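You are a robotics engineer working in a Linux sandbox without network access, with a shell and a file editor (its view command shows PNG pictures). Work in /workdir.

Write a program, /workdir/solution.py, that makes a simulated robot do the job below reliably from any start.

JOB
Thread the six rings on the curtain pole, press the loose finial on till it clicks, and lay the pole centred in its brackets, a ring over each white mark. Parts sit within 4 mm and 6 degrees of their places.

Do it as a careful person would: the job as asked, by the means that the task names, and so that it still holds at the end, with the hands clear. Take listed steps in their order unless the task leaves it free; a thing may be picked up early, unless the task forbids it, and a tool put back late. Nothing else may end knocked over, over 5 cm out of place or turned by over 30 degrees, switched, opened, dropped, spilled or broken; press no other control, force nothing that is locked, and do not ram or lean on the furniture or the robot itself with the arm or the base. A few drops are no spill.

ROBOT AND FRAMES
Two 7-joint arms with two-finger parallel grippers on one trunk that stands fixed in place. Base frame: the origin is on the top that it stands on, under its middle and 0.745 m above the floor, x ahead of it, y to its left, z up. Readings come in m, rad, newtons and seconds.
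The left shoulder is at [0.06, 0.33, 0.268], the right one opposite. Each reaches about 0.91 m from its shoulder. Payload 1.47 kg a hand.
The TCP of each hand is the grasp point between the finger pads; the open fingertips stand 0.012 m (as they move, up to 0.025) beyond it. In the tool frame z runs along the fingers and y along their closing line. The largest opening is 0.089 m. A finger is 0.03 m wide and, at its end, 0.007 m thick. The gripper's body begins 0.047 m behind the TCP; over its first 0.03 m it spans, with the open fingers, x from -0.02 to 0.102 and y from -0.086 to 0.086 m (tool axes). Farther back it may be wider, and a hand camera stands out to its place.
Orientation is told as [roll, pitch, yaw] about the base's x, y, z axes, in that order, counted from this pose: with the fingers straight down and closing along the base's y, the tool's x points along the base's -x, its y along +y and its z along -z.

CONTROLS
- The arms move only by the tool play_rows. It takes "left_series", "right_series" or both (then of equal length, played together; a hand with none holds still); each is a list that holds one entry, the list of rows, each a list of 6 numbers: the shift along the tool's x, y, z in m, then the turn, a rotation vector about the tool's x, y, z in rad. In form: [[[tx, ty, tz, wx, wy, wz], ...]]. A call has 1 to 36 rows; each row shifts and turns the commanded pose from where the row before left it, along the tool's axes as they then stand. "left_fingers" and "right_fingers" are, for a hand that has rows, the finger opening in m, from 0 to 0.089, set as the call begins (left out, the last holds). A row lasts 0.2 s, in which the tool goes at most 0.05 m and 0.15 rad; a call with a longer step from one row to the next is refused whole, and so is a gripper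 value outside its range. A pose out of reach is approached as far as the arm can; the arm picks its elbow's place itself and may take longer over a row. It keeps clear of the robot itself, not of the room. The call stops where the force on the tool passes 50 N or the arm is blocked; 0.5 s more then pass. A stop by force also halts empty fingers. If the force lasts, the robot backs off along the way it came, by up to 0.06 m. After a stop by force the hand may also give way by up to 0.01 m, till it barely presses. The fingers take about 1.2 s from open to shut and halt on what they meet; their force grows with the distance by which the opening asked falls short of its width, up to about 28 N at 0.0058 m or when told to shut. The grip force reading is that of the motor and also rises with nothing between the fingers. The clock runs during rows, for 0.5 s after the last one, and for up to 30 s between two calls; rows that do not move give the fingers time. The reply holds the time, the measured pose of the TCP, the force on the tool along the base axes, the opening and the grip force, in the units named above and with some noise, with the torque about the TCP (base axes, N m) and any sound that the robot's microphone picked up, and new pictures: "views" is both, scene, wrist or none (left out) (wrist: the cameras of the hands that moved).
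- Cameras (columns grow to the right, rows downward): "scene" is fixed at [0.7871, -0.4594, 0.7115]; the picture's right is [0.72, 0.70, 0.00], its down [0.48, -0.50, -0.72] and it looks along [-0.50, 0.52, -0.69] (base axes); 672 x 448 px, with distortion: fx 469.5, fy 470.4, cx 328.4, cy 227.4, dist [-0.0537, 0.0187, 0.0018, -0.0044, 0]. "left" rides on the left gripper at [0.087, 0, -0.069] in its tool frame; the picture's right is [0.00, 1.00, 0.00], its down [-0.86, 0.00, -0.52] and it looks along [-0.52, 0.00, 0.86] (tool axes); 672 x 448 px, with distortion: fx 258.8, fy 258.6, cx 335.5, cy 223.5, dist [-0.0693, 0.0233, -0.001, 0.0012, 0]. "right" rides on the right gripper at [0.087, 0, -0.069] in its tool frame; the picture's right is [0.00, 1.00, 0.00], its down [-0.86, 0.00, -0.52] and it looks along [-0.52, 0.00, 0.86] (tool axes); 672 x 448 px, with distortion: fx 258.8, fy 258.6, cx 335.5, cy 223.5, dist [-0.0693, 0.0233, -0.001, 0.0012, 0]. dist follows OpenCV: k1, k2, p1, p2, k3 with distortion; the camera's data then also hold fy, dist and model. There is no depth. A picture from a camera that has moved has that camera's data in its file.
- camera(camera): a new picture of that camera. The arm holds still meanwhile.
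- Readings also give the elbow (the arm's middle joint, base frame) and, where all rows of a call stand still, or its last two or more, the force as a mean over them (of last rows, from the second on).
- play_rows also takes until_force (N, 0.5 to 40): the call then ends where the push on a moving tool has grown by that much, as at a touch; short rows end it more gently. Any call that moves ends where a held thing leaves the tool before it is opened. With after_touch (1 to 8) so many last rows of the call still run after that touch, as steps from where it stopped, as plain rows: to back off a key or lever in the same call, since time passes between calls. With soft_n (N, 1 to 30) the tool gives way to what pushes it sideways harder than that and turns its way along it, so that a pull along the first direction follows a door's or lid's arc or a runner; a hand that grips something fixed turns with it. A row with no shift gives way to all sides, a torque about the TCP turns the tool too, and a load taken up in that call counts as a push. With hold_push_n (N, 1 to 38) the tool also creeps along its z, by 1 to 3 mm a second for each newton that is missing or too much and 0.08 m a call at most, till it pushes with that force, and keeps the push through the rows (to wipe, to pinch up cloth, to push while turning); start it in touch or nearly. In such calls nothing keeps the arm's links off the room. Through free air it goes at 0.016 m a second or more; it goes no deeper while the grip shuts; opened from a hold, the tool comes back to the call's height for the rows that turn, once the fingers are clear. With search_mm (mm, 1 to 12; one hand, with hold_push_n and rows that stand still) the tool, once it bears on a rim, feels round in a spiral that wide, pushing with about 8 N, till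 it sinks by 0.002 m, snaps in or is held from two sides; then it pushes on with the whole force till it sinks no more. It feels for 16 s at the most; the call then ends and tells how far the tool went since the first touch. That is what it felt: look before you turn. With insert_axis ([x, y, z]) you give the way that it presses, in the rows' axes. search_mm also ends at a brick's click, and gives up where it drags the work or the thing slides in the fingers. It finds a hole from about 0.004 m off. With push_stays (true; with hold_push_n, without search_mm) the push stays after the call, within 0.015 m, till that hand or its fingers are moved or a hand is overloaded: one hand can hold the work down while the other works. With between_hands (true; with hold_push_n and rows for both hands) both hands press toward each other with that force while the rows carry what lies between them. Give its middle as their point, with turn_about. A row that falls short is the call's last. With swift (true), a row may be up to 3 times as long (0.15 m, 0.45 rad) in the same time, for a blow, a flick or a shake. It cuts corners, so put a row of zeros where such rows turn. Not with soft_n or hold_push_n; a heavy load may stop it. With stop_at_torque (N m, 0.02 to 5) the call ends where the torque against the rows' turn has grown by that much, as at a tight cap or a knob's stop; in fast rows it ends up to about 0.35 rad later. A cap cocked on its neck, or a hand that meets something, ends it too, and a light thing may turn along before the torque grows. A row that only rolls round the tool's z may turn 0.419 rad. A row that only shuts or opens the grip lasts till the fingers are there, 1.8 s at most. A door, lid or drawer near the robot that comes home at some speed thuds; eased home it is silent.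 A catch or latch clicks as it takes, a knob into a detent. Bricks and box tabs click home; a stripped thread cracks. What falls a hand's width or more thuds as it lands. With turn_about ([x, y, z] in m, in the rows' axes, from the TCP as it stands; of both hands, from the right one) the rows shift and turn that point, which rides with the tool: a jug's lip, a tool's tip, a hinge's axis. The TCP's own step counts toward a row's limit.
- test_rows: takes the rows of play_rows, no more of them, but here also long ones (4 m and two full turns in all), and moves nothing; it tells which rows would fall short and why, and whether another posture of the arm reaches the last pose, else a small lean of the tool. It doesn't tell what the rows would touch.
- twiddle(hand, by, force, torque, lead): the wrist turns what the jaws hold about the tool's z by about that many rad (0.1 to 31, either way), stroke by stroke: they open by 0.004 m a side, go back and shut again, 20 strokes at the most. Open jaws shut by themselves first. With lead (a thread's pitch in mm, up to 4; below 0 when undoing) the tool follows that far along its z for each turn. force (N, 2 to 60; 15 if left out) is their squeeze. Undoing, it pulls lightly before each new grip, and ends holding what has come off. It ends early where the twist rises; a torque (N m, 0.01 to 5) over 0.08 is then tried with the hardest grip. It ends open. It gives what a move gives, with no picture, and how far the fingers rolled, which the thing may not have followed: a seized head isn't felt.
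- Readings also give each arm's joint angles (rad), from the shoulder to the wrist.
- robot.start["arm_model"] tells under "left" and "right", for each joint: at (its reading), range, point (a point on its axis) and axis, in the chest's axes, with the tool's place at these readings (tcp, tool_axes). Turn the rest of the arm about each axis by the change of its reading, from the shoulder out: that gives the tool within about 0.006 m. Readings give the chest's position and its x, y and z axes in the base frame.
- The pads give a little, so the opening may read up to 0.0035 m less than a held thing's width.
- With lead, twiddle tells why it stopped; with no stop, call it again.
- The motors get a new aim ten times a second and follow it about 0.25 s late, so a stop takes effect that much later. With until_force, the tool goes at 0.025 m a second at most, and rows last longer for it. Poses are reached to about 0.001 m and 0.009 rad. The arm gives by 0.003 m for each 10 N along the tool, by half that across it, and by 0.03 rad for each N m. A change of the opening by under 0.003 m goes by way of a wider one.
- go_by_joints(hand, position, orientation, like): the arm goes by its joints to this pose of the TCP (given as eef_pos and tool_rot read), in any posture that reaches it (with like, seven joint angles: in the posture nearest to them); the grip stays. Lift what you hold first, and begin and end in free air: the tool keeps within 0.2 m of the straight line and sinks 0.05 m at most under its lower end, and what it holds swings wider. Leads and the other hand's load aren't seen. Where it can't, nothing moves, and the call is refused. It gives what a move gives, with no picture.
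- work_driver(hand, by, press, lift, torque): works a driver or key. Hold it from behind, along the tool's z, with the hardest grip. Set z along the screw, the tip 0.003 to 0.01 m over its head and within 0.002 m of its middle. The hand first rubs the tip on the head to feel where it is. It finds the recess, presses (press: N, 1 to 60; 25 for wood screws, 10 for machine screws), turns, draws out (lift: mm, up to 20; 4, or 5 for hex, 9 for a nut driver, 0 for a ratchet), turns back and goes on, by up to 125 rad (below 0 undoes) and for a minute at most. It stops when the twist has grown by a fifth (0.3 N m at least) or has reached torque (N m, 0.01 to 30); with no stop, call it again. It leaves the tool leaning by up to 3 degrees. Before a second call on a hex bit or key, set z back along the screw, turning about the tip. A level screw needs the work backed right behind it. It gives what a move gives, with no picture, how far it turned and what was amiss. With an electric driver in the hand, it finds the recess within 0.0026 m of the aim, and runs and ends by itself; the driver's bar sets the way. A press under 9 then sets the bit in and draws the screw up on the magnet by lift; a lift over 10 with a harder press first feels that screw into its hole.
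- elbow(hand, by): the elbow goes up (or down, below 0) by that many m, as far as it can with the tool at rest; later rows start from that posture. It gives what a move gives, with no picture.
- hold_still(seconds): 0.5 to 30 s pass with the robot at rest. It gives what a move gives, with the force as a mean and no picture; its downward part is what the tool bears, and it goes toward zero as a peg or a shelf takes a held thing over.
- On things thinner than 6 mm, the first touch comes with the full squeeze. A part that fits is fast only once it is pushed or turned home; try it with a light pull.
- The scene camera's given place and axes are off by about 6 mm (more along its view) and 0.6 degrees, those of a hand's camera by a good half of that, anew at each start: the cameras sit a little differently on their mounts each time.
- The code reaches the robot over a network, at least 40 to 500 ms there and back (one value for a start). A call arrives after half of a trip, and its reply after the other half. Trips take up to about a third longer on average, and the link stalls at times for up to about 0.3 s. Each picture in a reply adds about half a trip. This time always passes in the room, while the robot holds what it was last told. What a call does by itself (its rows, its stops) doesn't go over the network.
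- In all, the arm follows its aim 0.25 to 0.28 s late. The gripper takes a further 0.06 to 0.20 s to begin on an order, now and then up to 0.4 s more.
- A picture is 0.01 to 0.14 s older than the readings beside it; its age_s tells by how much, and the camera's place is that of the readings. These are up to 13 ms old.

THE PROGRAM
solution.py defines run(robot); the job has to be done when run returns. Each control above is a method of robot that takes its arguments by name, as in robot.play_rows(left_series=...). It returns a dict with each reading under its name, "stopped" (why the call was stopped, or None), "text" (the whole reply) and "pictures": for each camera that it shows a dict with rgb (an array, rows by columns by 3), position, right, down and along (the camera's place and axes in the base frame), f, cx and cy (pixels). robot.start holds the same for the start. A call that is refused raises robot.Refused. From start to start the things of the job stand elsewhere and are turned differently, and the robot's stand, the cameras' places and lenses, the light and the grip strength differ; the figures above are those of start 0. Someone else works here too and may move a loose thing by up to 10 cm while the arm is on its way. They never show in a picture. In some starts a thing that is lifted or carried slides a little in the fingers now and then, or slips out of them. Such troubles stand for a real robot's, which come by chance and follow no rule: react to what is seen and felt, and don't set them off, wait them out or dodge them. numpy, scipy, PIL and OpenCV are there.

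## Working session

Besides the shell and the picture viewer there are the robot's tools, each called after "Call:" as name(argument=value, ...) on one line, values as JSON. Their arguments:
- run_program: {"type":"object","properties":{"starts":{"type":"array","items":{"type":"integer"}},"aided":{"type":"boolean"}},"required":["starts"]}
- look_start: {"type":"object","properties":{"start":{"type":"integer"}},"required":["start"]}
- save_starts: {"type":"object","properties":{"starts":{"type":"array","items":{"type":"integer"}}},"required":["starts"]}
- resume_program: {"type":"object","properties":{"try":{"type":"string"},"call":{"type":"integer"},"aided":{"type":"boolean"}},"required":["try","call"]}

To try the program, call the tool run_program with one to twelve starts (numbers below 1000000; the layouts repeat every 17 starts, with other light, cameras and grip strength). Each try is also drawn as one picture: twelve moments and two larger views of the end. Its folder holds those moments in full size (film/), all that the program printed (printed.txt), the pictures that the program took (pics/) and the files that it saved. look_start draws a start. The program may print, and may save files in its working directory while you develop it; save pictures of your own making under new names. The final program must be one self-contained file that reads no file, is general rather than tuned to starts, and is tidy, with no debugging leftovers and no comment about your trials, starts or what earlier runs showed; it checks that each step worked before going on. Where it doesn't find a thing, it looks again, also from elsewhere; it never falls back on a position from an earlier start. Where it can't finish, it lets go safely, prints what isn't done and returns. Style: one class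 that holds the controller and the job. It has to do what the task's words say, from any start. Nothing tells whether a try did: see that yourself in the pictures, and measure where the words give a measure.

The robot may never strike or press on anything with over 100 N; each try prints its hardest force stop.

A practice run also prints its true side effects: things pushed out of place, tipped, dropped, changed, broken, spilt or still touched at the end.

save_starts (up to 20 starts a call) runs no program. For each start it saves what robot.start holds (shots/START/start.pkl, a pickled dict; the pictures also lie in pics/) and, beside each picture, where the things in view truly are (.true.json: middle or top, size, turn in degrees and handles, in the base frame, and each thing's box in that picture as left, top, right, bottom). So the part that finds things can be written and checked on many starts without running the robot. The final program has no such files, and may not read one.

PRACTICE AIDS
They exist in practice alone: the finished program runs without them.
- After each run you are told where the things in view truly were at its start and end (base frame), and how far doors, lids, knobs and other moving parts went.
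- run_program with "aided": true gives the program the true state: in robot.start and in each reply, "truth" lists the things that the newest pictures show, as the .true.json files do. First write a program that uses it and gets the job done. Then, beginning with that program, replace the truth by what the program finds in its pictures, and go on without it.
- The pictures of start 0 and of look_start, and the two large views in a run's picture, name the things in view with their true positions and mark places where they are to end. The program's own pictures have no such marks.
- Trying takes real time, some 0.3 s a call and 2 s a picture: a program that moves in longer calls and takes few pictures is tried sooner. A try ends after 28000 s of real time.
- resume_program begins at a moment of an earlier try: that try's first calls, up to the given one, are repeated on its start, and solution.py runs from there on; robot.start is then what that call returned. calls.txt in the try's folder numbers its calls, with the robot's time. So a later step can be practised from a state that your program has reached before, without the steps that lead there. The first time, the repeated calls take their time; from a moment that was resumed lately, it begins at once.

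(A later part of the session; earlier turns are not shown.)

```bash
cd /workdir && cat dev/p1.py
```

```text
"""Thread six rings on a curtain pole, press its finial on and lay it centred in its brackets.

The left hand spears the row of rings with the pole and holds it while the right hand presses
the finial on. The right hand then spreads the rings over the marks. All places come from the
wrist cameras, which are first calibrated on the batten's marks. Lengths are in metres.
"""
from types import SimpleNamespace

import cv2
import numpy as np
from scipy.spatial.transform import Rotation

X, Y, Z = np.eye(3)
DEG = np.pi / 180

# The robot.
LEFT, RIGHT = 'left', 'right'
SIDE = {LEFT: 1, RIGHT: -1}
SHOULDER = np.array([0.06, 0.33, 0.268])
DOWN = np.diag([-1.0, 1.0, -1.0])
CAMERA = np.array([0.087, 0.0, -0.069])
OPEN = 0.089
FINGERTIP = 0.025

# The board and the batten. Places along the batten count from its middle.
BOARD_TOP = 0.009
MARK_TOP = 0.0275
MARKS = np.array([-0.175, -0.09, -0.03, 0.03, 0.09, 0.175])
FORK = 0.15
SEAT = 0.075
BRACKET = ([(0.012 * np.cos(a), 0.012 * np.sin(a), 0.03, 0.006) for a in np.arange(12) * 30 * DEG]
           + [(0, 0, z, 0.007) for z in np.arange(0.03, 0.065, 0.005)]
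           + [(x, 0, z, 0.006) for x in (-0.009, 0.009) for z in np.arange(0.067, 0.088, 0.005)])
RACK = 0.042 * (np.arange(6) - 2.5)

# The parts, as rods (from, to, radius), balls and rims (at, radius) and rings (at) on an axis.
# The pole's axis points from its middle to the tip, the finial's from its ball to its mouth.
TIP, COLLAR, BALL = 0.21, 0.192, 0.231
MOUTH, SOCKET = BALL - COLLAR, TIP - COLLAR
POLE_RADIUS, BALL_RADIUS, RING_RADIUS, TUBE, EYELET = 0.008, 0.017, 0.018, 0.0035, 0.0255
SAG = RING_RADIUS - TUBE - POLE_RADIUS
RING = [('ring', 0)]
BEAD = [('ball', 0, BALL_RADIUS)]
SHAFT = [('rod', -COLLAR, COLLAR, POLE_RADIUS)]
BARE_END = [('rod', COLLAR, TIP - 0.002, POLE_RADIUS), ('rim', TIP, POLE_RADIUS - 0.0005)]
FINIAL = BEAD + [('rod', 0.023, MOUTH - 0.002, 0.0115), ('rim', MOUTH, 0.0113)]
FIXED_END, CAPPED_END = ([('ball', s * BALL, BALL_RADIUS), ('rim', s * COLLAR, 0.0113),
                          ('rod', s * (COLLAR + 0.002), s * (TIP - 0.002), 0.0115)] for s in (-1, 1))

# The patch of table that is searched, as a top view.
CELL = 0.003
GRID = np.stack(np.meshgrid(np.arange(0, 0.8, CELL), np.arange(-0.9, 0.7, CELL), [0], indexing='ij'), -1)[:, :, 0]


# ---------------------------------------------------------------- geometry

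def vec(*values):
    return np.array(values, float)


def norm(v):
    return np.linalg.norm(v, axis=-1)


def unit(v):
    return v / (norm(v)[..., None] + 1e-12)


def turn(rotvec):
    return Rotation.from_rotvec(rotvec).as_matrix()


def angle_of(matrix):
    return Rotation.from_matrix(matrix).magnitude()


def wrap(angle):
    return (angle + np.pi) % (2 * np.pi) - np.pi


def frame(axis, up=None):
    """Axes whose first is the given one and whose third lies toward up."""
    if up is None:
        up = Z if abs(axis[2]) < 0.9 else X
    side = unit(np.cross(up, axis))
    return np.column_stack([axis, side, np.cross(axis, side)])


def circle(axis, count, toward=None, reach=np.pi):
    """Radial and tangential unit vectors round an axis, as far as reach to both sides of a direction."""
    angle = reach * ((np.arange(count)[:, None] + 0.5) * 2 / count - 1)
    _, side, up = frame(axis, toward).T
    return up * np.cos(angle) - side * np.sin(angle), -side * np.cos(angle) - up * np.sin(angle)


def body(origin, axis):
    """The place of a part that is round about one axis."""
    return SimpleNamespace(origin=np.asarray(origin, float), axis=unit(np.asarray(axis, float)))


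def facing(yaw, pitch=0.0):
    """Tool axes for a yaw and a lean of the fingers toward the camera's side, in degrees."""
    return turn(Z * yaw * DEG) @ turn(Y * pitch * DEG) @ DOWN


def yaw_and_lean(hand, position, axes):
    """Split tool axes into a lean and a yaw that is counted within the range of the wrist."""
    _, _, qz, qw = Rotation.from_matrix(axes @ DOWN).as_quat()
    bearing = np.arctan2(position[1] - SIDE[hand] * SHOULDER[1], position[0] - SHOULDER[0])
    yaw = bearing + (2 * np.arctan2(qz, qw) - bearing) % (2 * np.pi)
    return yaw, Rotation.from_matrix(turn(-Z * yaw) @ axes @ DOWN).as_rotvec(), yaw - bearing


# ---------------------------------------------------------------- pictures

def ramp(values, low, high):
    return np.clip((values - low) / (high - low), 0, 1).astype(np.float32)


def make_view(camera, picture, balance=None):
    """A picture with its camera and with maps of how much each pixel looks like brass, ring wood or a white mark.

    Colours count from balance, the hue of the blue board, which is read from the picture if it is not given.
    """
    rgb = picture['rgb'].astype(np.float32)
    log = np.log(cv2.GaussianBlur(rgb, (0, 0), 0.6) + 4)
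    red, blue = log[..., 0] - log[..., 1], log[..., 2] - log[..., 1]
    if balance is None:
        bright = rgb[..., 1] > np.percentile(rgb[..., 1], 30)
        board = bright & (red < np.percentile(red[bright], 3) + 0.08)
        balance = np.median(red[board]), np.median(blue[board])
    red, blue = red - balance[0], blue - balance[1]
    brass = ramp(-blue - 1.6 * np.maximum(red - 0.4, 0), 0.65, 0.95)
    gleam = cv2.morphologyEx(brass, cv2.MORPH_CLOSE, np.ones((11, 11), np.uint8)) * ramp(rgb[..., 0], 200, 230)
    maps = dict(brass=np.maximum(brass, gleam),
                wood=ramp(red + 0.25 * (blue + 0.55), 0.47, 0.62),
                white=ramp(cv2.morphologyEx(log[..., 2], cv2.MORPH_TOPHAT, np.ones((15, 15), np.uint8)), 0.3, 1.3))
    return SimpleNamespace(camera=camera, rgb=rgb, maps=maps, balance=balance, eye=vec(*picture['position']),
                           axes=np.column_stack([picture['right'], picture['down'], picture['along']]),
                           focal=vec(picture['f'], picture.get('fy', picture['f'])),
                           centre=vec(picture['cx'], picture['cy']), dist=picture.get('dist', np.zeros(5)))


def remounted(view, error):
    """The view with its camera shifted and turned by six numbers in its own axes."""
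    return SimpleNamespace(**{**vars(view), 'eye': view.eye + view.axes @ error[:3],
                              'axes': view.axes @ turn(error[3:])})


def project(view, points):
    local = (points - view.eye) @ view.axes
    depth = np.maximum(local[..., 2], 1e-3)
    x, y = np.clip(local[..., 0] / depth, -3, 3), np.clip(local[..., 1] / depth, -3, 3)
    k1, k2, p1, p2, k3 = view.dist
    r2 = x * x + y * y
    gain = np.maximum(1 + r2 * (k1 + r2 * (k2 + r2 * k3)), 0.7)
    return view.centre + view.focal * np.stack([x * gain + 2 * p1 * x * y + p2 * (r2 + 2 * x * x),
                                                y * gain + 2 * p2 * x * y + p1 * (r2 + 2 * y * y)], -1)


def in_picture(view, pixels):
    return np.all((pixels >= 3) & (pixels <= vec(*view.rgb.shape[1::-1]) - 4), -1)


def sample(image, pixels):
    pixels = pixels.astype(np.float32)
    return cv2.remap(image, pixels[..., 0], pixels[..., 1], cv2.INTER_LINEAR)


def without(view, points, radii):
    """The view with the brass of balls round these points blanked."""
    brass = view.maps['brass'].copy()
    for point, radius in zip(points, radii):
        if (point - view.eye) @ view.axes[:, 2] > 0.03:
            edge = project(view, point + radius * circle(unit(view.eye - point), 12)[0])
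            cv2.fillConvexPoly(brass, np.round(edge).astype(np.int32), 0)
    return SimpleNamespace(**{**vars(view), 'maps': {**view.maps, 'brass': brass}})


def match(view, colour, height, inside, outside, step=2):
    """Find a flat pattern of points in the view: its score, middle and heading (within 90 degrees of x)."""
    top = cv2.GaussianBlur(sample(view.maps[colour], project(view, GRID + height * Z)), (0, 0), 0.6)
    points = np.array(inside + outside) / CELL
    weights = np.r_[np.full(len(inside), 1 / len(inside)), np.full(len(outside), -1 / len(outside))]
    half = int(norm(points).max()) + 1
    best = (-np.inf, None, None)
    for heading in np.arange(-90, 90, step) * DEG:
        kernel = np.zeros((2 * half + 1, 2 * half + 1), np.float32)
        np.add.at(kernel, tuple(np.round(turn(Z * heading)[:2, :2] @ points.T).astype(int) + half), weights)
        scores = cv2.filter2D(top, -1, kernel, borderType=cv2.BORDER_CONSTANT)
        if scores.max() > best[0]:
            best = (scores.max(), GRID[np.unravel_index(scores.argmax(), scores.shape)] + height * Z, heading)
    return best


# ---------------------------------------------------------------- outlines

def outline(eye, centres, tangents, radius):
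    """Where a tube through these centres ends as seen from the eye, and the outward normals there."""
    toward = eye - centres
    toward = toward - tangents * (toward * tangents).sum(-1, keepdims=True)
    lean = np.minimum(radius / norm(toward), 1)[..., None]
    normals = unit(toward) * lean + np.cross(tangents, unit(toward)) * np.sqrt(1 - lean ** 2)
    return centres + radius * normals, normals


def silhouette(eye, origin, axis, shape):
    """Outline points and normals of a shape, of a ring only on its near side. origin may be a stack of places."""
    parts = []
    for kind, at, *size in shape:
        centre = origin[..., None, :] + at * axis
        toward = unit(eye - centre.reshape(-1, 3).mean(0))
        if kind == 'rod':
            steps = np.linspace(0, size[0] - at, int(abs(size[0] - at) / 0.003) + 2)[:, None]
            parts += [outline(eye, centre + steps * axis, sense * axis, size[1]) for sense in (1, -1)]
        elif kind == 'ball':
            parts.append(outline(eye, centre, circle(toward, 48)[1], size[0]))
        elif kind == 'rim':
            radial, tangents = circle(axis, 32)
            parts.append(outline(eye, centre + size[0] * radial, tangents * np.sign((eye - centre) @ axis)[..., None], 0))
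        else:
            radial, tangents = circle(axis, 24, toward, 100 * DEG)
            parts += [outline(eye, centre + RING_RADIUS * radial, sense * tangents, TUBE) for sense in (1, -1)]
    return tuple(np.concatenate(part, -2) for part in zip(*parts))


def contrast(views, colour, shape, origins, axis):
    """For each origin, how much more of the colour lies just inside the shape's outline than just outside."""
    total, count = 0, 0
    for view in views:
        points, normals = silhouette(view.eye, np.reshape(origins, (-1, 3)), axis, shape)
        inner, outer = project(view, points - 0.003 * normals), project(view, points + 0.002 * normals)
        seen = in_picture(view, inner) & in_picture(view, outer)
        total = total + ((sample(view.maps[colour], inner) - sample(view.maps[colour], outer)) * seen).sum(1)
        count = count + seen.sum(1)
    return total / np.sqrt(np.maximum(count, 1) * max(count.max(), 0.3 * points.shape[1]))


def best_place(views, colour, shape, origins, axes):
    """The body with the highest contrast among these origins and axes, and that contrast."""
    origins = np.reshape(origins, (-1, 3))
    scores = np.array([contrast(views, colour, shape, origins, axis) for axis in axes])
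    i, k = np.unravel_index(scores.argmax(), scores.shape)
    return body(origins[k], axes[i]), scores[i, k]


def find_edges(view, pixels, normals, colour, span):
    """Along each normal, the offset of the edge where the colour ends, and how sure it is."""
    steps = np.arange(-span - 2, span + 2.01, 0.5)
    at = pixels[:, None] + steps[:, None] * normals[:, None]
    rgb, like = sample(view.rgb, at), sample(view.maps[colour], at)
    slope = norm(rgb[:, 2:] - rgb[:, :-2])
    slope = (slope[:, :-2] + 2 * slope[:, 1:-1] + slope[:, 2:]) / 4
    fall, steps = np.maximum(like[:, :-8] - like[:, 8:], 0), steps[4:-4]
    best = (np.sqrt(slope[:, 2:-2]) * fall * np.exp(-0.5 * (steps / span) ** 2)).argmax(1)
    rows = np.arange(len(pixels))
    peak = slope[rows[:, None], best[:, None] + np.arange(5)]
    peak = np.maximum(peak - 0.5 * peak.max(1, keepdims=True), 0) + 1e-6
    offsets = steps[best] + peak @ np.linspace(-1, 1, 5) / peak.sum(1)
    return offsets, ramp(fall[rows, best], 0.2, 0.6) * in_picture(view, pixels)


def adjust(outlines, sigma, colour, spans):
    """Fit corrections x, each expected within its sigma, so that outlines(x) lie on edges of the colour.

    outlines(x) lists (view, points, normals). Returns x and the share of points in sight that met an edge.
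    """
    def pixels(scaled):
        return np.vstack([project(view, points) for view, points, _ in outlines(scaled * sigma)])

    sigma = np.asarray(sigma, float)
    x, ones = np.zeros(len(sigma)), np.eye(len(sigma))
    for span in spans:
        edges, normals, in_sight = [], [], 0
        for view, points, planes in outlines(x * sigma):
            at = project(view, points)
            normals.append(unit((planes @ view.axes)[:, :2]))
            edges.append(find_edges(view, at, normals[-1], colour, span))
            in_sight += in_picture(view, at).sum()
        (offsets, sure), normals, base = np.hstack(edges), np.vstack(normals), pixels(x)
        slopes = np.column_stack([((pixels(x + 1e-3 * one) - base) * normals).sum(1) / 1e-3 for one in ones])
        step = np.zeros(len(x))
        for scale in np.geomspace(2 * span, max(1.0, span / 4), 6):
            weighted = slopes.T * sure / (1 + ((offsets - slopes @ step) / scale) ** 2) ** 2
            step = np.linalg.solve(weighted @ slopes + ones, weighted @ offsets - x)
        x += step
    return x * sigma, ((sure > 0.3) & (np.abs(offsets - slopes @ step) < 1.2)).sum() / max(in_sight, 20)


def refine(views, colour, shape, guess, shift, tilt, spans, axes=None):
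    """Fit a body's outline. shift (along these axes) and tilt (sideways, up) say how far off the guess may be."""
    own = frame(guess.axis, None if axes is None else axes[:, 2])
    axes = own if axes is None else axes
    inset = 0.0005 if colour == 'brass' else 0.0

    def placed(x):
        return body(guess.origin + axes @ x[:3], guess.axis + own[:, 1:] @ x[3:5])

    def outlines(x):
        part = placed(x)
        found = [(view, *silhouette(view.eye, part.origin, part.axis, shape)) for view in views]
        return [(view, points - (inset + x[5]) * normals, normals) for view, points, normals in found]

    x, support = adjust(outlines, [*np.broadcast_to(shift, 3), *np.broadcast_to(tilt, 2), 0.0002], colour, spans)
    return placed(x), support


# ---------------------------------------------------------------- the things of the job

def see_batten(view):
    """The batten's rough middle and heading, from its marks."""
    across = np.linspace(-0.02, 0.02, 5)
    score, middle, heading = match(view, 'white', MARK_TOP, [(x, y) for y in MARKS for x in across],
                                   [(x, y + d) for y in MARKS for x in across for d in (-0.012, 0.012)])
    return vec(*middle[:2], heading) if score > 0.25 else None


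def fit_batten(views, batten, spans, calibrate=()):
    """Refine the batten's x, y and heading, and with them the mounts of the cameras that are named."""
    edge = [(x, 0.002 * s, -s, 0) for s in (1, -1) for x in np.linspace(-0.021, 0.021, 8)]
    edge += [(0.025 * s, y, 0, s) for s in (1, -1) for y in (-0.0004, 0, 0.0004)]
    points = np.array([(x, y + mark, MARK_TOP) for mark in MARKS for x, y, _, _ in edge])
    tangents = np.array([(tx, ty, 0) for _ in MARKS for _, _, tx, ty in edge], float)

    def mounts(x):
        return dict(zip(calibrate, x[3:].reshape(-1, 6)))

    def outlines(x):
        axes = turn(Z * (batten[2] + x[2]))
        placed = points @ axes.T + vec(*(batten[:2] + x[:2]), 0)
        seen = [remounted(view, mounts(x).get(view.camera, np.zeros(6))) for view in views]
        return [(view, *outline(view.eye, placed, tangents @ axes.T, 0.0)) for view in seen]

    x, support = adjust(outlines, [0.01, 0.01, 0.03] + ([0.003] * 3 + [0.008] * 3) * len(calibrate), 'white', spans)
    return batten + x[:3], mounts(x), support


def see_rack(view):
    """The rough place of the row of rings."""
    across = np.linspace(-0.012, 0.012, 5)
    score, middle, heading = match(view, 'wood', BOARD_TOP + 1.8 * RING_RADIUS, [(x, y) for x in RACK for y in across],
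                                   [(x + d, y) for x in RACK for y in across for d in (-0.021, 0.021)], 3)
    return body((*middle[:2], BOARD_TOP + RING_RADIUS + TUBE), turn(Z * heading) @ X) if score > 0.25 else None


def fit_rack(views, guess):
    """The row of standing rings, and how many of them are seen in it."""
    shape = [('ring', at) for at in RACK]
    steps = np.arange(-0.012, 0.0121, 0.002)
    rack, _ = best_place(views, 'wood', shape, [guess.origin + (x, y, 0) for x in steps for y in steps], [guess.axis])
    rack, _ = refine(views, 'wood', shape, rack, (0.003, 0.003, 1e-5), (0.03, 1e-5), (4, 3, 2))
    return rack, contrast(views, 'wood', RING, rack.origin + RACK[:, None] * rack.axis, rack.axis)


def see_pole(view, height):
    """The pole's rough middle and line."""
    along = np.arange(-0.21, 0.211, 0.01)
    score, middle, heading = match(view, 'brass', height, [(0, y) for y in along],
                                   [(x, y) for y in along for x in (-0.024, 0.024)])
    return body(middle, turn(Z * heading) @ Y) if score > 0.3 else None


def fit_pole(views, guess, far_end):
    """The pole near a rough line: first two stretches of its shaft, then its ends. None if it isn't there."""
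    side = frame(guess.axis)[:, 1]
    stretches = []
    for at in (-0.11, 0.11):
        origins = [(guess.origin + at * guess.axis + x * side) * (1, 1, 0) + z * Z
                   for x in np.arange(-0.051, 0.052, 0.003) for z in np.arange(0.014, 0.11, 0.003)]
        stretches.append(best_place(views, 'brass', [('rod', -0.05, 0.05, POLE_RADIUS)], origins, [guess.axis])[0])
    line = body((stretches[0].origin + stretches[1].origin) / 2, stretches[1].origin - stretches[0].origin)
    line, _ = refine(views, 'brass', SHAFT, line, (1e-5, 0.005, 0.005), 0.05, (8, 4, 2))
    origins = line.origin + np.arange(-0.1, 0.1, 0.002)[:, None] * line.axis
    senses = (1,) if far_end is CAPPED_END else (1, -1)
    pole, score = best_place(views, 'brass', FIXED_END + far_end, origins, [s * line.axis for s in senses])
    pole, support = refine(views, 'brass', SHAFT + FIXED_END + far_end, pole, 0.003, 0.02, (4, 2, 2))
    pole.score, pole.support = score, support
    return pole if score > 0.25 and support > 0.4 else None


def fit_rings(views, pole):
    """The rings on the pole, from its fixed finial to its tip."""
    places = np.arange(-COLLAR, TIP, 0.0015)
    origins = pole.origin + places[:, None] * pole.axis
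    origins[:, 2] = np.maximum(origins[:, 2] - SAG, BOARD_TOP + RING_RADIUS + TUBE)
    axes = [turn(Z * skew * DEG) @ pole.axis for skew in (0, -15, 15, -30, 30)]
    scores = np.array([contrast(views, 'wood', RING, origins, axis) for axis in axes])
    rings = []
    while len(rings) < len(MARKS) and scores.max() > 0.15:
        i, k = np.unravel_index(scores.argmax(), scores.shape)
        ring, support = refine(views, 'wood', RING, body(origins[k], axes[i]), (0.003, 0.001, 0.001), 0.2, (4, 3, 2, 2))
        ring.place = (ring.origin - pole.origin) @ pole.axis
        ring.score, ring.support = scores.max(), support
        rings.append(ring)
        scores[:, np.abs(places - places[k]) < 1.8 * TUBE] = 0
    return sorted(rings, key=lambda ring: ring.place)


def eyelet_angle(views, ring):
    """How far the ring is rolled about its axis from hanging with its eyelet down, and how well that is seen."""
    _, side, up = frame(ring.axis).T
    angles = np.arange(-180, 180, 1.0) * DEG
    centres = ring.origin + EYELET * (np.sin(angles)[:, None] * side - np.cos(angles)[:, None] * up)
    radial = circle(ring.axis, 16)[0]
    scores = 0
    for view in views:
        wire, beside = (sample(view.maps['brass'], project(view, centres[:, None] + radius * radial)).mean(1)
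                        for radius in (0.0033, 0.0075))
        scores = scores + wire - beside
    return angles[scores.argmax()], scores.max()


def see_finial(view):
    """The rough place of the most compact patch of brass."""
    radial = circle(Z, 12)[0][:, :2]
    score, middle, _ = match(view, 'brass', 0.04, [p for r in (0.005, 0.012) for p in r * radial],
                             list(0.034 * radial), 180)
    return middle if score > 0.35 else None


def fit_finial(views, guess):
    """The finial, standing or lying, near a rough place."""
    steps = np.arange(-0.045, 0.046, 0.003)
    origins = [(guess[0] + x, guess[1] + y, z) for x in steps for y in steps for z in np.arange(0.017, 0.07, 0.004)]
    ball, score = best_place(views, 'brass', BEAD, origins, [Z])
    ball, _ = refine(views, 'brass', BEAD, ball, 0.004, 1e-5, (5, 3, 2))
    if ball.origin[2] > MOUTH - 0.004:
        axes, tilt = [-Z], 1e-5
    else:
        axes, tilt = [unit(way - dip * Z) for way in circle(Z, 60)[0] for dip in (0.15, 0.4, -0.1)], 0.1
    finial, _ = best_place(views, 'brass', FINIAL[1:], ball.origin, axes)
    finial, support = refine(views, 'brass', FINIAL, finial, 0.002, tilt, (4, 2, 2))
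    finial.score, finial.support = score, support
    return finial if score > 0.45 else None
```

```bash
cd /workdir && sed -n 1,420p dev/p2.py
```

```text
def ring_aims(places, shift):
    """The places on the pole nearest to the marks that the rings can slide to while it lies shifted so."""
    stops = vec(-COLLAR - 0.003, -FORK - shift, FORK - shift, COLLAR + 0.003)
    bays = np.searchsorted(stops[1:3], places)
    aims = np.clip(MARKS, stops[bays] + 0.013, stops[bays + 1] - 0.013)
    for bay in range(3):
        group = np.flatnonzero(bays == bay)
        for k in group[1:]:
            aims[k] = max(aims[k], aims[k - 1] + 0.024)
        for n, k in enumerate(group[::-1]):
            aims[k] = min(aims[k], stops[bay + 1] - 0.013 - 0.024 * n)
    return aims


def strays(places):
    """Which rings would be on the wrong side of a bracket, or on one, if the pole lay centred."""
    beyond = (np.abs(places) - FORK) * np.where(np.abs(MARKS) > FORK, 1, -1)
    return (beyond < 0.011) | ((np.abs(MARKS) > FORK) & (places * MARKS < 0))


def choose_shift(places):
    """How far off centre to lay the pole: not at all once every ring is on its own side of the brackets."""
    def cost(shift):
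        room = np.abs(np.abs(places + shift) - FORK).min()
        return 1000 * max(0.013 - room, 0) + strays(ring_aims(places, shift)).sum() - 5 * abs(shift)

    return min(np.arange(-0.032, 0.0321, 0.001), key=cost) if strays(places).any() else 0.0


# ---------------------------------------------------------------- the robot at work

class CurtainPoleJob:
    """The controller and the job. A step that goes wrong raises RuntimeError and is tried again."""

    def __init__(self, robot):
        self.robot = robot
        self.readings = dict(robot.start)
        self.mounts = {}
        self.balances = {}
        self.batten = None
        self.held = {LEFT: None, RIGHT: None}
        self.pole = None
        self.finial = None
        self.ring_places = None
        self.clicked = False
        self.capped = False
        self.laid = False

    # ------------------------------------------------------------ moving

    def call(self, control, **arguments):
        """Use a control, keep its readings and notice what has left a hand."""
        try:
            reply = getattr(self.robot, control)(**arguments)
        except self.robot.Refused as refusal:
            raise RuntimeError(f'the robot refused a move ({refusal})') from refusal
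        self.readings.update(reply)
        self.clicked |= 'snap' in reply['text'] or 'click' in reply['text']
        for hand, part in self.held.items():
            if part and self.readings[hand + '_width'] < 0.6 * part.width:
                self.held[hand] = None
                raise RuntimeError(f'the {hand} hand lost what it held')
        return reply

    def pose(self, hand):
        axes = Rotation.from_euler('xyz', self.readings[hand + '_tool_rot']).as_matrix() @ DOWN
        return vec(*self.readings[hand + '_eef_pos']), axes

    def at(self, x, y, z):
        """A place given from the batten's middle: ahead, to the left, and above the table."""
        return vec(*self.batten[:2], 0) + self.heading() @ vec(x, y, z)

    def heading(self):
        return turn(Z * self.batten[2])

    def rows_to(self, hand, goal, axes, point, step):
        """Rows that take a point of the tool straight to the goal, turning the way that the wrist allows."""
        position, start_axes = self.pose(hand)
        start = position + start_axes @ point
        yaw0, lean0, _ = yaw_and_lean(hand, position, start_axes)
        yaw1, lean1, _ = yaw_and_lean(hand, goal - axes @ point, axes)
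        swing = abs(yaw1 - yaw0) + norm(lean1 - lean0)
        count = int(max((norm(goal - start) + swing * norm(point)) / step, swing / min(0.14, 0.03 + 3 * step))) + 1
        rows, last_axes = [], start_axes
        for t in np.arange(1, count + 1) / count:
            next_axes = turn(Z * (yaw0 + t * (yaw1 - yaw0))) @ turn(lean0 + t * (lean1 - lean0)) @ DOWN
            next_position = start + t * (goal - start) - next_axes @ point
            rows.append([*((next_position - position) @ last_axes).tolist(),
                         *Rotation.from_matrix(last_axes.T @ next_axes).as_rotvec().tolist()])
            position, last_axes = next_position, next_axes
        return rows + [[0.0] * 6]

    def miss(self, hand, goal, axes, point):
        position, now = self.pose(hand)
        return norm(position + now @ point - goal) + 0.15 * angle_of(now.T @ axes)

    def move(self, hand, goal, axes=None, point=0 * Z, step=0.045, touch=None, fingers=None, exact=False, strict=True):
        """Take a point of the tool to the goal. Returns False where a touch of that many newtons ended the move."""
        axes = self.pose(hand)[1] if axes is None else axes
        options = {} if touch is None else {'until_force': touch}
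        if fingers is not None:
            options[hand + '_fingers'] = fingers
        for _ in range(3 if exact else 1):
            rows = self.rows_to(hand, goal, axes, point, step)
            for first in range(0, len(rows), 36):
                stop = self.call('play_rows', **{hand + '_series': [rows[first:first + 36]]}, **options)['stopped']
                if stop and 'as was asked' in stop:
                    return False
                if stop:
                    raise RuntimeError(f'the {hand} arm was stopped ({stop})')
            if self.miss(hand, goal, axes, point) < 0.0005:
                break
        if strict and self.miss(hand, goal, axes, point) > 0.02:
            raise RuntimeError(f'the {hand} arm fell short')
        return True

    def shift(self, hand, by, **options):
        return self.move(hand, self.pose(hand)[0] + by, **options)

    def travel(self, hand, goal, axes, point=0 * Z, **options):
        """Move through free air, rising first where the hand is down among the things."""
        height = self.pose(hand)[0][2]
        if height < 0.125:
            self.shift(hand, (0.135 - height) * Z, step=0.03)
        return self.move(hand, goal, axes, point, **options)

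    def park(self, hand):
        self.travel(hand, self.at(0.03, SIDE[hand] * 0.44, 0.26), facing(180), strict=False,
                    step=0.03 if self.held[hand] else 0.045)

    def set_fingers(self, hand, opening):
        self.call('play_rows', **{hand + '_series': [[[0.0] * 6]], hand + '_fingers': opening})
        return self.readings[hand + '_width']

    def release(self, hand, opening):
        """Open the fingers and draw them back."""
        self.held[hand] = None
        self.set_fingers(hand, opening)
        self.shift(hand, -0.06 * self.pose(hand)[1][:, 2], step=0.02)

    def note_held(self, hand, part):
        """Keep a part's place in the axes of the hand that holds it."""
        position, axes = self.pose(hand)
        self.held[hand] = body((part.origin - position) @ axes, part.axis @ axes)
        self.held[hand].width = self.readings[hand + '_width']

    def where_held(self, hand):
        position, axes = self.pose(hand)
        return body(position + axes @ self.held[hand].origin, axes @ self.held[hand].axis)

    # ------------------------------------------------------------ looking

    def look(self, camera):
        view = make_view(camera, self.call('camera', camera=camera)['pictures'][camera], self.balances.get(camera))
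        return remounted(view, self.mounts.get(camera, np.zeros(6)))

    def look_from(self, hand, eye, axes):
        self.travel(hand, eye, axes, CAMERA, strict=False, fingers=None if self.held[hand] else OPEN)
        return self.look(hand)

    def look_over(self, hand, eye, yaw=180, pitch=0):
        """A picture from a place and at a yaw that count from the batten."""
        return self.look_from(hand, self.at(*eye), self.heading() @ facing(yaw, pitch))

    def search(self, hand, near=None):
        """Overviews from one place after another, the first above where the thing should be."""
        if near is not None:
            yield self.look_from(hand, vec(near[0] + 0.08, near[1], 0.32), facing(180))
        for x, y in ((0.16, 0.3), (0.16, 0.0), (0.04, 0.4), (0.02, 0.1), (0.12, -0.15)):
            yield self.look_over(hand, (x, SIDE[hand] * y, 0.36))
        yield self.look('scene')

    def find_batten(self):
        for x, y in ((0.46, -0.12), (0.52, -0.28), (0.5, 0.02), (0.38, -0.12), (0.6, -0.15)):
            view = self.look_from(RIGHT, vec(x, y, 0.38), facing(180))
            guess = see_batten(view)
            if guess is not None:
                batten, _, support = fit_batten([view], guess, (8, 5, 3, 2))
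                if support > 0.4:
                    self.batten, self.balances[RIGHT] = batten, view.balance
                    return
        raise RuntimeError('the batten was not found')

    def check_batten(self, views):
        """Follow the batten, which is loose, in pictures that show some of its marks."""
        batten, _, support = fit_batten(views, self.batten, (6, 3, 2))
        if support > 0.2:
            self.batten = batten
        return support > 0.2

    def survey(self):
        """Turn both hands to the middle of their range, find the batten and calibrate the cameras on its marks."""
        for hand, position in ((RIGHT, [0.33, -0.5, 0.28]), (LEFT, [0.36, 0.3, 0.28])):
            self.call('go_by_joints', hand=hand, position=position, orientation=[0.0, 0.0, np.pi],
                      like=[0, 0, 0, 2.1, 0, 1.2, 0])
        self.find_batten()
        views = []
        for hand in (RIGHT, LEFT):
            views.append(self.look_over(hand, (0.05, 0, 0.3)))
            self.balances[hand] = views[-1].balance
            views += [self.look_over(hand, (0.01, -0.12, 0.23), 90), self.look_over(hand, (0.14, 0, 0.22), 180, -20),
                      self.look_over(hand, (0.01, 0.12, 0.23), 270)]
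            self.park(hand)
        batten, mounts, support = fit_batten(views, self.batten, (10, 10, 6, 4, 2, 2), (LEFT, RIGHT))
        if support < 0.5:
            raise RuntimeError('the cameras could not be calibrated')
        self.batten, self.mounts = batten, mounts

    def find_rack(self):
        """The row of six standing rings, with its axis pointing to the robot."""
        for view in self.search(LEFT, self.at(0.05, 0.3, 0)):
            guess = see_rack(view)
            if guess is None:
                continue
            close = [self.look_from(LEFT, guess.origin + (0.0, 0.0, 0.2), facing(270)),
                     self.look_from(LEFT, guess.origin + (0.14, -0.02, 0.2), facing(180))]
            rack, scores = fit_rack(close, guess)
            rack.scores = scores
            if scores.min() > 0.2:
                rack.axis = -rack.axis
                return rack
        raise RuntimeError('six rings standing in a row were not found')

    def far_end(self):
        return CAPPED_END if self.capped else BARE_END

    def find_pole(self, hand):
        """Find the pole wherever it lies. Returns the pictures that it was measured in."""
        for view in self.search(hand, self.at(0.1, 0, 0) if self.pole is None else self.pole.origin):
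            guess = see_pole(view, 0.04)
            if guess is None:
                continue
            yaw = np.degrees(np.arctan2(-guess.axis[0], guess.axis[1]))
            axes, ahead = facing(180 + yaw), turn(Z * yaw * DEG) @ X
            middle = guess.origin * (1, 1, 0) + SIDE[hand] * 0.03 * guess.axis
            views = [self.look_from(hand, middle + x * ahead + z * Z, axes) for x, z in ((0.11, 0.27), (0.0, 0.31))]
            pole = fit_pole(views, guess, self.far_end())
            if pole:
                self.pole = pole
                return views
        raise RuntimeError('the pole was not found')

    def find_rings(self, views):
        rings = fit_rings(views, self.pole)
        if len(rings) < len(MARKS):
            raise RuntimeError(f'only {len(rings)} rings were seen on the pole')
        self.ring_places = np.array([ring.place for ring in rings])
        return rings

    def loose_brass(self, view, margin):
        """The view without the brass of the brackets and the pole, and a margin round them."""
        pole = self.where_held(LEFT) if self.held[LEFT] else self.pole
        places = np.arange(-BALL, BALL if self.capped else TIP, 0.004)
        radii = np.select([np.abs(places) > TIP + 0.012, np.abs(places) > COLLAR], [BALL_RADIUS, 0.012], POLE_RADIUS)
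        view = without(view, pole.origin + places[:, None] * pole.axis, radii + margin)
        parts = np.array([(x, fork + y, z, radius) for fork in (-FORK, FORK) for x, y, z, radius in BRACKET])
        return without(view, np.array([self.at(*part[:3]) for part in parts]), parts[:, 3] + margin)

    def find_finial(self):
        for view in self.search(RIGHT, self.at(0.06, -0.27, 0) if self.finial is None else self.finial.origin):
            guess = see_finial(self.loose_brass(view, 0.004))
            if guess is None:
                continue
            views = [self.loose_brass(self.look_from(RIGHT, guess * (1, 1, 0) + eye, facing(180)), 0.002)
                     for eye in ((0.12, 0.04, 0.21), (0.04, -0.04, 0.23))]
            finial = fit_finial(views, guess)
            if finial:
                self.finial = finial
                return
        raise RuntimeError('the loose finial was not found')

    def measure_held_pole(self, views):
        """Find how the pole now sits in the left hand, in which it may have slid."""
        pole, support = refine(views, 'brass', SHAFT + FIXED_END + self.far_end(), self.where_held(LEFT),
                               0.005, 0.05, (16, 10, 6, 3, 2, 2))
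        pole.support = support
        if support < 0.15:
            raise RuntimeError('the pole was not seen in the hand')
        self.note_held(LEFT, pole)
        self.pole = pole
        return pole

    # ------------------------------------------------------------ the pole

    def free_stretch(self, balance):
        """The place on the pole near its balance point where rings leave room for the fingers."""
        places = np.arange(-0.115, 0.116, 0.002)
        room = np.abs(places[:, None] - self.ring_places).min(1)
        return places[np.argmax(np.minimum(room, 0.036) - 0.05 * np.abs(places - balance))]

    def grasp_axes(self, hand, place, lean):
        """The place on the pole, tool axes across it with the camera toward its fixed finial, and the grip's depth."""
        spot = self.pole.origin + place * self.pole.axis
        axes = frame(self.pole.axis) @ facing(0, lean)
        if self.capped and abs(yaw_and_lean(hand, spot, axes)[2] - np.pi) > 150 * DEG:
            axes = frame(-self.pole.axis) @ facing(0, lean)
        return spot, axes, max(0.008, FINGERTIP + 0.015 * np.tan(lean * DEG) - (spot[2] - BOARD_TOP - 0.002) / np.cos(lean * DEG))

    def reach_round_pole(self, hand, place, lean):
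        """Bring the open fingers round the pole, after a last look that it is still there."""
        spot, axes, depth = self.grasp_axes(hand, place, lean)
        self.travel(hand, spot + 0.05 * Z, axes, (depth + 0.05) * Z, fingers=0.034)
        self.move(hand, spot, axes, (depth + 0.05) * Z, step=0.02)
        view = self.look(hand)
        pole, support = refine([view], 'brass', SHAFT + FIXED_END + self.far_end(), self.pole,
                               (0.001, 0.003, 0.0002), (0.01, 0.001), (8, 4, 2))
        pole.support = support
        if support < 0.25 or norm(pole.origin - self.pole.origin) > 0.005:
            raise RuntimeError('the pole is no longer where it was')
        self.pole = pole
        spot, axes, depth = self.grasp_axes(hand, place, lean)
        self.move(hand, spot, axes, (depth + 0.035) * Z, step=0.01, exact=True)
        if not self.move(hand, spot, axes, depth * Z, step=0.004, touch=4) \
                and self.miss(hand, spot, axes, depth * Z) > 0.006:
            self.shift(hand, -0.05 * axes[:, 2], step=0.02)
            raise RuntimeError('the fingers met something beside the pole')
        return spot, axes, depth

    def shut_on_pole(self, hand):
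        if not 0.012 < self.set_fingers(hand, 0.0) < 0.019:
            self.release(hand, 0.034)
            raise RuntimeError('the fingers missed the pole')

    def take_pole(self):
        """Pick the pole up with the left hand; a bare one far back and leaning, so that all rings fit on in reach."""
        bare = self.ring_places is None
        self.reach_round_pole(LEFT, -0.07 if bare else self.free_stretch(0 if self.capped else -0.04), 30 if bare else 0)
        self.shut_on_pole(LEFT)
        self.note_held(LEFT, self.pole)
        self.laid = False
        self.shift(LEFT, ((0.115 if bare else 0.135) - self.pole.origin[2]) * Z, step=0.012)

    def carry(self, middle, axis, step=0.025, **options):
        """Take the held pole's middle to a place and its axis to a direction, with the hand above it."""
        grip = self.held[LEFT]
        axes = frame(axis) @ frame(grip.axis, -Z).T
        place = -grip.origin @ grip.axis
        try:
            return self.move(LEFT, middle + place * axis, axes, grip.origin + place * grip.axis, step, **options)
        finally:
            if self.held[LEFT]:
                self.pole = self.where_held(LEFT)

    def thread_rings(self):
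        """Push the pole's tip through the whole row of rings as they stand in their holders."""
        if not self.held[LEFT]:
            self.park(RIGHT)
            self.rack = self.find_rack()
            self.find_pole(LEFT)
            self.take_pole()
        rack = self.rack

        def middle(tip, lift=0.0):
            return rack.origin + (tip - TIP) * rack.axis + (0.002 + lift) * Z

        self.carry(middle(RACK[0] - 0.025, 0.08), rack.axis)
        self.carry(middle(RACK[0] - 0.025, 0.02), rack.axis, 0.015)
        self.look_from_side(rack)
        for tip in (RACK[0] - 0.015, RACK[2] + 0.015, RACK[5] + 0.036):
            views = [self.look(RIGHT), self.look(LEFT)]
            self.measure_held_pole(views)
            now = (self.pole.origin - rack.origin) @ rack.axis + TIP
            self.carry(middle(now), rack.axis, 0.004, exact=True)
            if not self.carry(middle(tip), rack.axis, 0.005, touch=2.5):
                self.carry(middle(RACK[0] - 0.025), rack.axis, 0.005)
                raise RuntimeError('the pole met a ring')
        views = [self.look(RIGHT), self.look(LEFT)]
        pole = self.measure_held_pole(views)
        centres = rack.origin - RACK[:, None] * rack.axis
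        places = (centres - pole.origin) @ pole.axis
        off_axis = norm(centres - pole.origin - places[:, None] * pole.axis)
        self.dbg = contrast(views[:1], 'wood', RING, centres, rack.axis), off_axis
        if off_axis.max() > SAG + 0.001 or places.max() > COLLAR - 0.008:
            raise RuntimeError('the pole is not through all rings')
        self.ring_places = np.sort(places)

    def look_from_side(self, rack):
        axes = frame(-rack.axis)
        self.travel(RIGHT, rack.origin + axes @ vec(0.11, -0.28, 0.16), axes @ facing(90, -32), CAMERA,
                    strict=False, fingers=OPEN)

    # ------------------------------------------------------------ the finial

    def take_finial(self):
        """Pick the finial up by its ball, from above; a lying one with its mouth toward the camera."""
        self.find_finial()
        finial = self.finial
        axes = facing(180)
        if finial.axis[2] > -0.7:
            axes = frame(-unit(finial.axis * (1, 1, 0))) @ DOWN
            in_range = yaw_and_lean(RIGHT, finial.origin, axes)[2]
            axes = turn(Z * (np.clip(in_range, 22 * DEG, 338 * DEG) - in_range)) @ axes
        self.travel(RIGHT, finial.origin + 0.09 * Z, axes, 0.01 * Z, fingers=0.05)
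        self.move(RIGHT, finial.origin + 0.05 * Z, axes, 0.01 * Z, step=0.02, exact=True)
        view = self.look(RIGHT)
        self.dbg = contrast([view], 'brass', BEAD, finial.origin, Z)[0]
        if self.dbg < 0.4:
            raise RuntimeError('the finial is no longer where it was')
        self.move(RIGHT, finial.origin, axes, 0.01 * Z, step=0.004, touch=4)
        if not 0.03 < self.set_fingers(RIGHT, 0.0) < 0.037:
            self.release(RIGHT, 0.06)
            raise RuntimeError('the fingers missed the finial')
        self.note_held(RIGHT, finial)
        self.held[RIGHT].origin[1] = 0
        self.shift(RIGHT, (0.15 - finial.origin[2]) * Z, step=0.015)

    def measure_held_finial(self, view):
        """Find how the finial now sits in the right hand; its distance from the camera is kept as it was gripped."""
        finial = self.where_held(RIGHT)
        axes = frame(unit(finial.origin - view.eye), self.pose(RIGHT)[1][:, 1])
        finial, support = refine([view], 'brass', FINIAL, finial, (0.0002, 0.003, 0.001), 0.1, (12, 6, 3, 2, 2), axes)
        finial.support = support
        self.note_held(RIGHT, finial)
        return finial

    def offer_finial(self, depth, aside=(0, 0), step=0.03, **options):
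        """Hold the finial in line with the pole, its mouth so far over the tip and so far to the side and up."""
        pole, grip = self.where_held(LEFT), self.held[RIGHT]
```

```bash
cd /workdir && sed -n 421,900p dev/p2.py; cat dev/dbg.py
```

```text
        own = frame(pole.axis)
        axes = frame(-pole.axis, own[:, 2] + 0.6 * own[:, 1]) @ frame(grip.axis, CAMERA - grip.origin).T
        goal = pole.origin + own @ vec(TIP - depth, *aside)
        return self.move(RIGHT, goal, axes, grip.origin + MOUTH * grip.axis, step, **options)

    def finial_depth(self):
        pole, finial = self.where_held(LEFT), self.where_held(RIGHT)
        return TIP - (finial.origin + MOUTH * finial.axis - pole.origin) @ pole.axis

    def press_finial(self):
        """Hold the pole out with its tip to the right and press the finial on."""
        if not self.held[RIGHT]:
            self.take_finial()
        if not self.held[LEFT]:
            self.park(RIGHT)
            self.find_rings(self.find_pole(LEFT))
            self.take_pole()
        self.travel(RIGHT, self.at(0.07, -0.25, 0.2), facing(200), step=0.03)
        pole = self.where_held(LEFT)
        if pole.origin[2] < 0.1:
            self.carry(pole.origin + 0.04 * Z, pole.axis, 0.005)
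            self.carry(pole.origin * (1, 1, 0) + 0.14 * Z, pole.axis, 0.015)
        self.carry(self.at(0.07, 0.21, 0.15), self.heading() @ -Y)
        self.offer_finial(-0.09, (0, 0.03))
        views = [self.look(LEFT)]
        for aside in ((0.04, -0.015), (-0.035, 0.03)):
            self.offer_finial(-0.035, aside)
            views.append(self.look(RIGHT))
        self.measure_held_finial(views[-1])
        self.measure_held_pole(views)
        self.clicked = False
        for aside in ((0, 0), (0.0006, 0.001), (-0.0006, -0.001), (0.001, -0.0006), (-0.001, 0.0006)):
            self.offer_finial(-0.005, aside, 0.01, exact=True)
            self.offer_finial(SOCKET + 0.002, aside, 0.001, touch=2)
            if not self.clicked and self.finial_depth() > 0.004:
                self.offer_finial(SOCKET + 0.008, aside, 0.001, touch=8)
            self.dbg = aside, self.finial_depth()
            if self.clicked:
                self.capped = True
                self.release(RIGHT, 0.06)
                self.park(RIGHT)
                return
            self.shift(RIGHT, (self.finial_depth() + 0.008) * self.pole.axis, step=0.003)
        self.offer_finial(-0.06)
        raise RuntimeError('the finial did not click')

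    # ------------------------------------------------------------ the brackets

    def lay_pole(self):
        """Lower the pole into the brackets so that no ring comes down on one."""
        shift, along = choose_shift(self.ring_places), self.heading() @ Y
        self.park(RIGHT)
        if self.where_held(LEFT).axis @ along < -0.5:
            self.carry(self.at(0.06, 0.1, 0.15), self.heading() @ -X)
        self.carry(self.at(0.035, shift, SEAT + 0.06), along)
        views = [self.look_over(RIGHT, (0.23, -0.28, 0.25), 180, -20), self.look(LEFT)]
        if not self.check_batten(views[1:]):
            raise RuntimeError('the batten is no longer where it was')
        self.measure_held_pole(views)
        along = self.heading() @ Y
        self.carry(self.at(0, shift, SEAT + 0.055), along, 0.01, exact=True)
        if self.carry(self.at(0, shift, SEAT + 0.018), along, 0.004, touch=2, exact=True):
            self.carry(self.at(0, shift, SEAT - 0.001), along, 0.0015, touch=2)
        if self.pole.origin[2] > SEAT + 0.005:
            self.carry(self.at(0, shift, SEAT + 0.06), along, 0.01)
            raise RuntimeError('the pole came down on something')
        self.laid = True
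        self.release(LEFT, 0.034)
        self.park(LEFT)

    def inspect(self):
        """Measure batten, pole and rings in the brackets from the front. None if the pole isn't seated there."""
        views = [self.look_over(RIGHT, (0.13, y, 0.19), 180, -28) for y in (-0.14, 0.0, 0.14)]
        views.append(self.look_over(RIGHT, (0.03, 0.0, 0.3)))
        if not self.check_batten(views):
            self.find_batten()
            raise RuntimeError('the batten has moved')
        pole = fit_pole(views, body(self.at(0, 0, SEAT), self.heading() @ Y), CAPPED_END)
        if pole is None or max(norm(np.cross(self.at(0, y, SEAT) - pole.origin, pole.axis)) for y in (-FORK, FORK)) > 0.004:
            return None
        self.pole = pole
        rings = self.find_rings(views)
        views = [self.loose_brass(view, 0.001) for view in views]
        for ring in rings:
            ring.roll, ring.roll_score = eyelet_angle(views, ring)
            ring.y = (ring.origin - self.at(0, 0, 0)) @ self.heading() @ Y
            ring.skew = np.arccos(min(ring.axis @ pole.axis, 1))
        return rings

    def pole_shift(self):
        return (self.pole.origin - self.at(0, 0, 0)) @ self.heading() @ Y

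    def settle_pole(self, slide, roll):
        """Slide the pole along in its brackets and roll it, stroke by stroke; the rings roll along on it."""
        spot, upright, depth = self.reach_round_pole(RIGHT, self.free_stretch(0), 0)
        axis = self.pole.axis
        strokes = int(abs(roll) / (75 * DEG)) + 1
        ends = vec(-0.5, 0.5) * roll / strokes + 0.2 * abs(roll) / strokes
        start, end = (turn(axis * angle) @ upright for angle in ends)
        for _ in range(strokes):
            self.move(RIGHT, spot, start, depth * Z, 0.02, exact=True)
            self.shut_on_pole(RIGHT)
            self.move(RIGHT, spot + 0.0015 * Z, start, depth * Z)
            spot = spot + slide / strokes * axis
            self.move(RIGHT, spot + 0.0015 * Z, end, depth * Z, 0.015)
            self.move(RIGHT, spot, end, depth * Z, 0.001)
            self.set_fingers(RIGHT, 0.03)
        self.move(RIGHT, spot, upright, depth * Z, 0.02)
        self.shift(RIGHT, 0.06 * Z, step=0.02)

    def set_ring(self, ring, y, roll):
        """Pinch a ring at its front, which squares it, lift it off the pole a little and set it down at y, rolled."""
        axes = self.heading() @ facing(180)
        point = vec(-0.0295, 0, 0.0165)
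        along = self.heading() @ Y
        start, end = (turn(along * angle) @ axes for angle in (-roll / 2, roll / 2))
        centre = ring.origin
        goal = self.at(0, y, SEAT - SAG)
        self.travel(RIGHT, centre + 0.055 * Z, start, point, fingers=0.02, exact=True)
        if not self.move(RIGHT, centre, start, point, 0.005, touch=3):
            self.shift(RIGHT, 0.05 * Z, step=0.02)
            return
        self.move(RIGHT, centre, start, point, 0.005, exact=True)
        if 0.004 < self.set_fingers(RIGHT, 0.0) < 0.016:
            self.move(RIGHT, centre + 0.004 * Z, start, point, 0.004)
            self.move(RIGHT, goal + 0.004 * Z, end, point, 0.012, exact=True)
            self.move(RIGHT, goal + 0.0003 * Z, end, point, 0.002)
        self.set_fingers(RIGHT, 0.016)
        self.shift(RIGHT, 0.06 * Z, step=0.015)

    def set_rings(self, rings, aims, rolls, chosen):
        """Set the chosen rings in an order in which none has to pass another."""
        down = [k for k in chosen if aims[k] <= rings[k].y]
        for k in down + [k for k in chosen if k not in down][::-1]:
            self.set_ring(rings[k], aims[k], rolls[k])

    def arrange(self):
        """Look at the pole in its brackets and do the next thing that it lacks. True once it lacks nothing."""
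        rings = self.inspect() if self.laid else None
        if rings is None:
            self.park(RIGHT)
            self.find_rings(self.find_pole(LEFT))
            self.take_pole()
            return False
        shift = self.pole_shift()
        astray, aims = strays(self.ring_places), ring_aims(self.ring_places, shift)
        if strays(aims).sum() < astray.sum():
            alone = np.diff(np.where(astray, aims, self.ring_places)).min() > 0.02
            self.set_rings(rings, aims + shift, np.zeros(6), np.flatnonzero(astray | (not alone)))
            return False
        if abs(shift) > 0.008 or astray.any():
            self.park(RIGHT)
            self.take_pole()
            return False
        rolls = np.array([ring.roll for ring in rings])
        common = np.angle(np.exp(1j * rolls).sum())
        if abs(common) > 20 * DEG or abs(shift) > 0.0015:
            self.settle_pole(-shift, -common * (RING_RADIUS - TUBE) / POLE_RADIUS)
            return False
        amiss = [k for k, ring in enumerate(rings)
                 if abs(ring.y - MARKS[k]) > 0.0018 or ring.skew > 3.5 * DEG or abs(ring.roll) > 4 * DEG]
        self.set_rings(rings, MARKS, np.clip(-rolls, -50 * DEG, 50 * DEG), amiss)
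        return not amiss

    # ------------------------------------------------------------ the whole job

    def next_step(self):
        """Do the first step that is still open. True once the job is done."""
        if not self.mounts:
            self.survey()
        elif self.ring_places is None:
            self.thread_rings()
        elif not self.capped:
            self.press_finial()
        elif self.held[LEFT]:
            self.lay_pole()
        else:
            return self.arrange()
        return False

    def run(self):
        setbacks = 0
        for _ in range(16):
            try:
                if self.next_step():
                    self.park(RIGHT)
                    print('Done.')
                    return
            except RuntimeError as setback:
                print(f'Setback: {setback}.')
                setbacks += 1
                if setbacks > 3:
                    break


def run(robot):
    CurtainPoleJob(robot).run()


# ======== dev wrapper
import pickle, traceback
np.set_printoptions(precision=1, suppress=True, linewidth=220)
class Dbg(CurtainPoleJob):
    dbg = None; rack = None; tr = {}; ncall = 0; depth = 0
    def call(self, control, **a):
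        self.ncall += 1
        r = CurtainPoleJob.call(self, control, **a)
        for l in r['text'].split('\n'):
            if 'heard' in l or 'short' in l or 'reach' in l or 'clear of' in l: print('   >> [%d]' % self.ncall, l[:130])
        if 'pictures' in r and r['pictures'] and r.get('truth') is not None:
            new = {}
            for t in r['truth']: new.setdefault(t['name'], []).append(t)
            self.tr = {**self.tr, **new}
        return r
    def look(self, camera):
        v = CurtainPoleJob.look(self, camera); v.n = self.ncall
        return v
    def move(self, hand, goal, axes=None, point=0 * Z, *a, **k):
        ok = CurtainPoleJob.move(self, hand, goal, axes, point, *a, **k)
        p, R = self.pose(hand); e = p + R @ point - goal
        if not ok: self.say('   touch', hand, e * 1e3, self.readings[hand + '_ft_force'], self.readings[hand + '_moment'])
        elif norm(e) > 0.004: self.say('   off', hand, e * 1e3, self.readings[hand + '_joint angles'])
        return ok
    def say(self, *a): print('[%d %.0fs]' % (self.ncall, self.readings['clock']), *a)
    def perr(self, p):
        t = self.tr.get('curtain pole')
        if not t: return ''
        t = t[0]; c = p.origin - 0.019 * p.axis
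        return 'err %s tilt %.1f/%s yaw %.1f/%s' % ((c - t['centre']) * 1e3, np.degrees(np.arccos(p.axis[2])), t['tilt'], np.degrees(np.arctan2(p.axis[1], p.axis[0])), t['yaw'])
    def ferr(self, f):
        t = self.tr.get('loose finial')
        if not t: return ''
        t = t[0]; return 'err %s tilt %.1f/%s' % ((f.origin + 0.011 * f.axis - t['centre']) * 1e3, np.degrees(np.arccos(-f.axis[2])), t['tilt'])
    def survey(self):
        CurtainPoleJob.survey(self); self.say('survey', self.batten * 1e3, {k: v * 1e3 for k, v in self.mounts.items()}, {k: np.array(v) * 100 for k, v in self.balances.items()})
    def find_rack(self):
        r = CurtainPoleJob.find_rack(self); self.say('rack', (r.origin - self.at(0, 0, 0)) * 1e3, r.axis * 1e3, r.scores * 100); return r
    def find_pole(self, hand):
        v = CurtainPoleJob.find_pole(self, hand); self.say('pole', (self.pole.origin - self.at(0, 0, 0)) * 1e3, self.perr(self.pole), '%.2f %.2f' % (self.pole.score, self.pole.support)); return v
    def find_finial(self):
        CurtainPoleJob.find_finial(self); f = self.finial; self.say('finial', (f.origin - self.at(0, 0, 0)) * 1e3, self.ferr(f), '%.2f %.2f' % (f.score, f.support))
    def reach_round_pole(self, *a):
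        r = CurtainPoleJob.reach_round_pole(self, *a); self.say('round', a, '%.2f' % self.pole.support); return r
    def measure_held_pole(self, views):
        o = self.where_held(LEFT); p = CurtainPoleJob.measure_held_pole(self, views)
        self.say(' held pole', 'tip moved', (p.origin + TIP * p.axis - o.origin - TIP * o.axis) * 1e3, self.perr(p), '%.2f' % p.support); return p
    def measure_held_finial(self, view):
        o = self.where_held(RIGHT); p = CurtainPoleJob.measure_held_finial(self, view)
        self.say(' held finial', 'moved', (p.origin - o.origin) * 1e3, (p.axis - o.axis) * 57.3, self.ferr(p), '%.2f' % p.support); return p
    def finial_depth(self):
        d = CurtainPoleJob.finial_depth(self); self.say('  depth %.1f' % (d * 1e3), self.clicked, self.readings['right_ft_force']); return d
    def take_finial(self):
        CurtainPoleJob.take_finial(self); self.say('took finial %.2f' % self.dbg)
    def thread_rings(self):
        CurtainPoleJob.thread_rings(self); self.say('threaded', self.ring_places * 1e3, self.dbg[0] * 100, self.dbg[1] * 1e3)
    def lay_pole(self):
        CurtainPoleJob.lay_pole(self); self.say('laid', (self.pole.origin - self.at(0, 0, 0)) * 1e3)
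    def inspect(self):
        r = CurtainPoleJob.inspect(self)
        self.say('inspect', self.batten * 1e3, 'shift %.1f' % (self.pole_shift() * 1e3), self.perr(self.pole))
        if r:
            print('    y', np.array([x.y for x in r]) * 1e3, 'skew', np.degrees([x.skew for x in r]), 'roll', np.degrees([x.roll for x in r]), 'sc', [int(x.score * 100) for x in r], [int(x.roll_score * 100) for x in r])
            t = sorted(self.tr.get('curtain ring', []), key=lambda t: t['centre'][1])
            if t: print('    T', np.array([x['centre'][1] - self.batten[1] for x in t]) * 1e3, 'yaw', [x['yaw'] for x in t], 'tilt', [x['tilt'] for x in t])
        return r
    def next_step(self):
        st = {k: v for k, v in vars(self).items() if k not in ('robot', 'readings')}
        pickle.dump(st, open('state_%03d.pkl' % self.ncall, 'wb'))
        return CurtainPoleJob.next_step(self)

RESUME = None
def run(robot):
    job = Dbg(robot)
    if RESUME: vars(job).update(pickle.loads(RESUME))
    try: job.run()
    except Exception: traceback.print_exc(limit=-4); print(traceback.format_exc(limit=-4))
```

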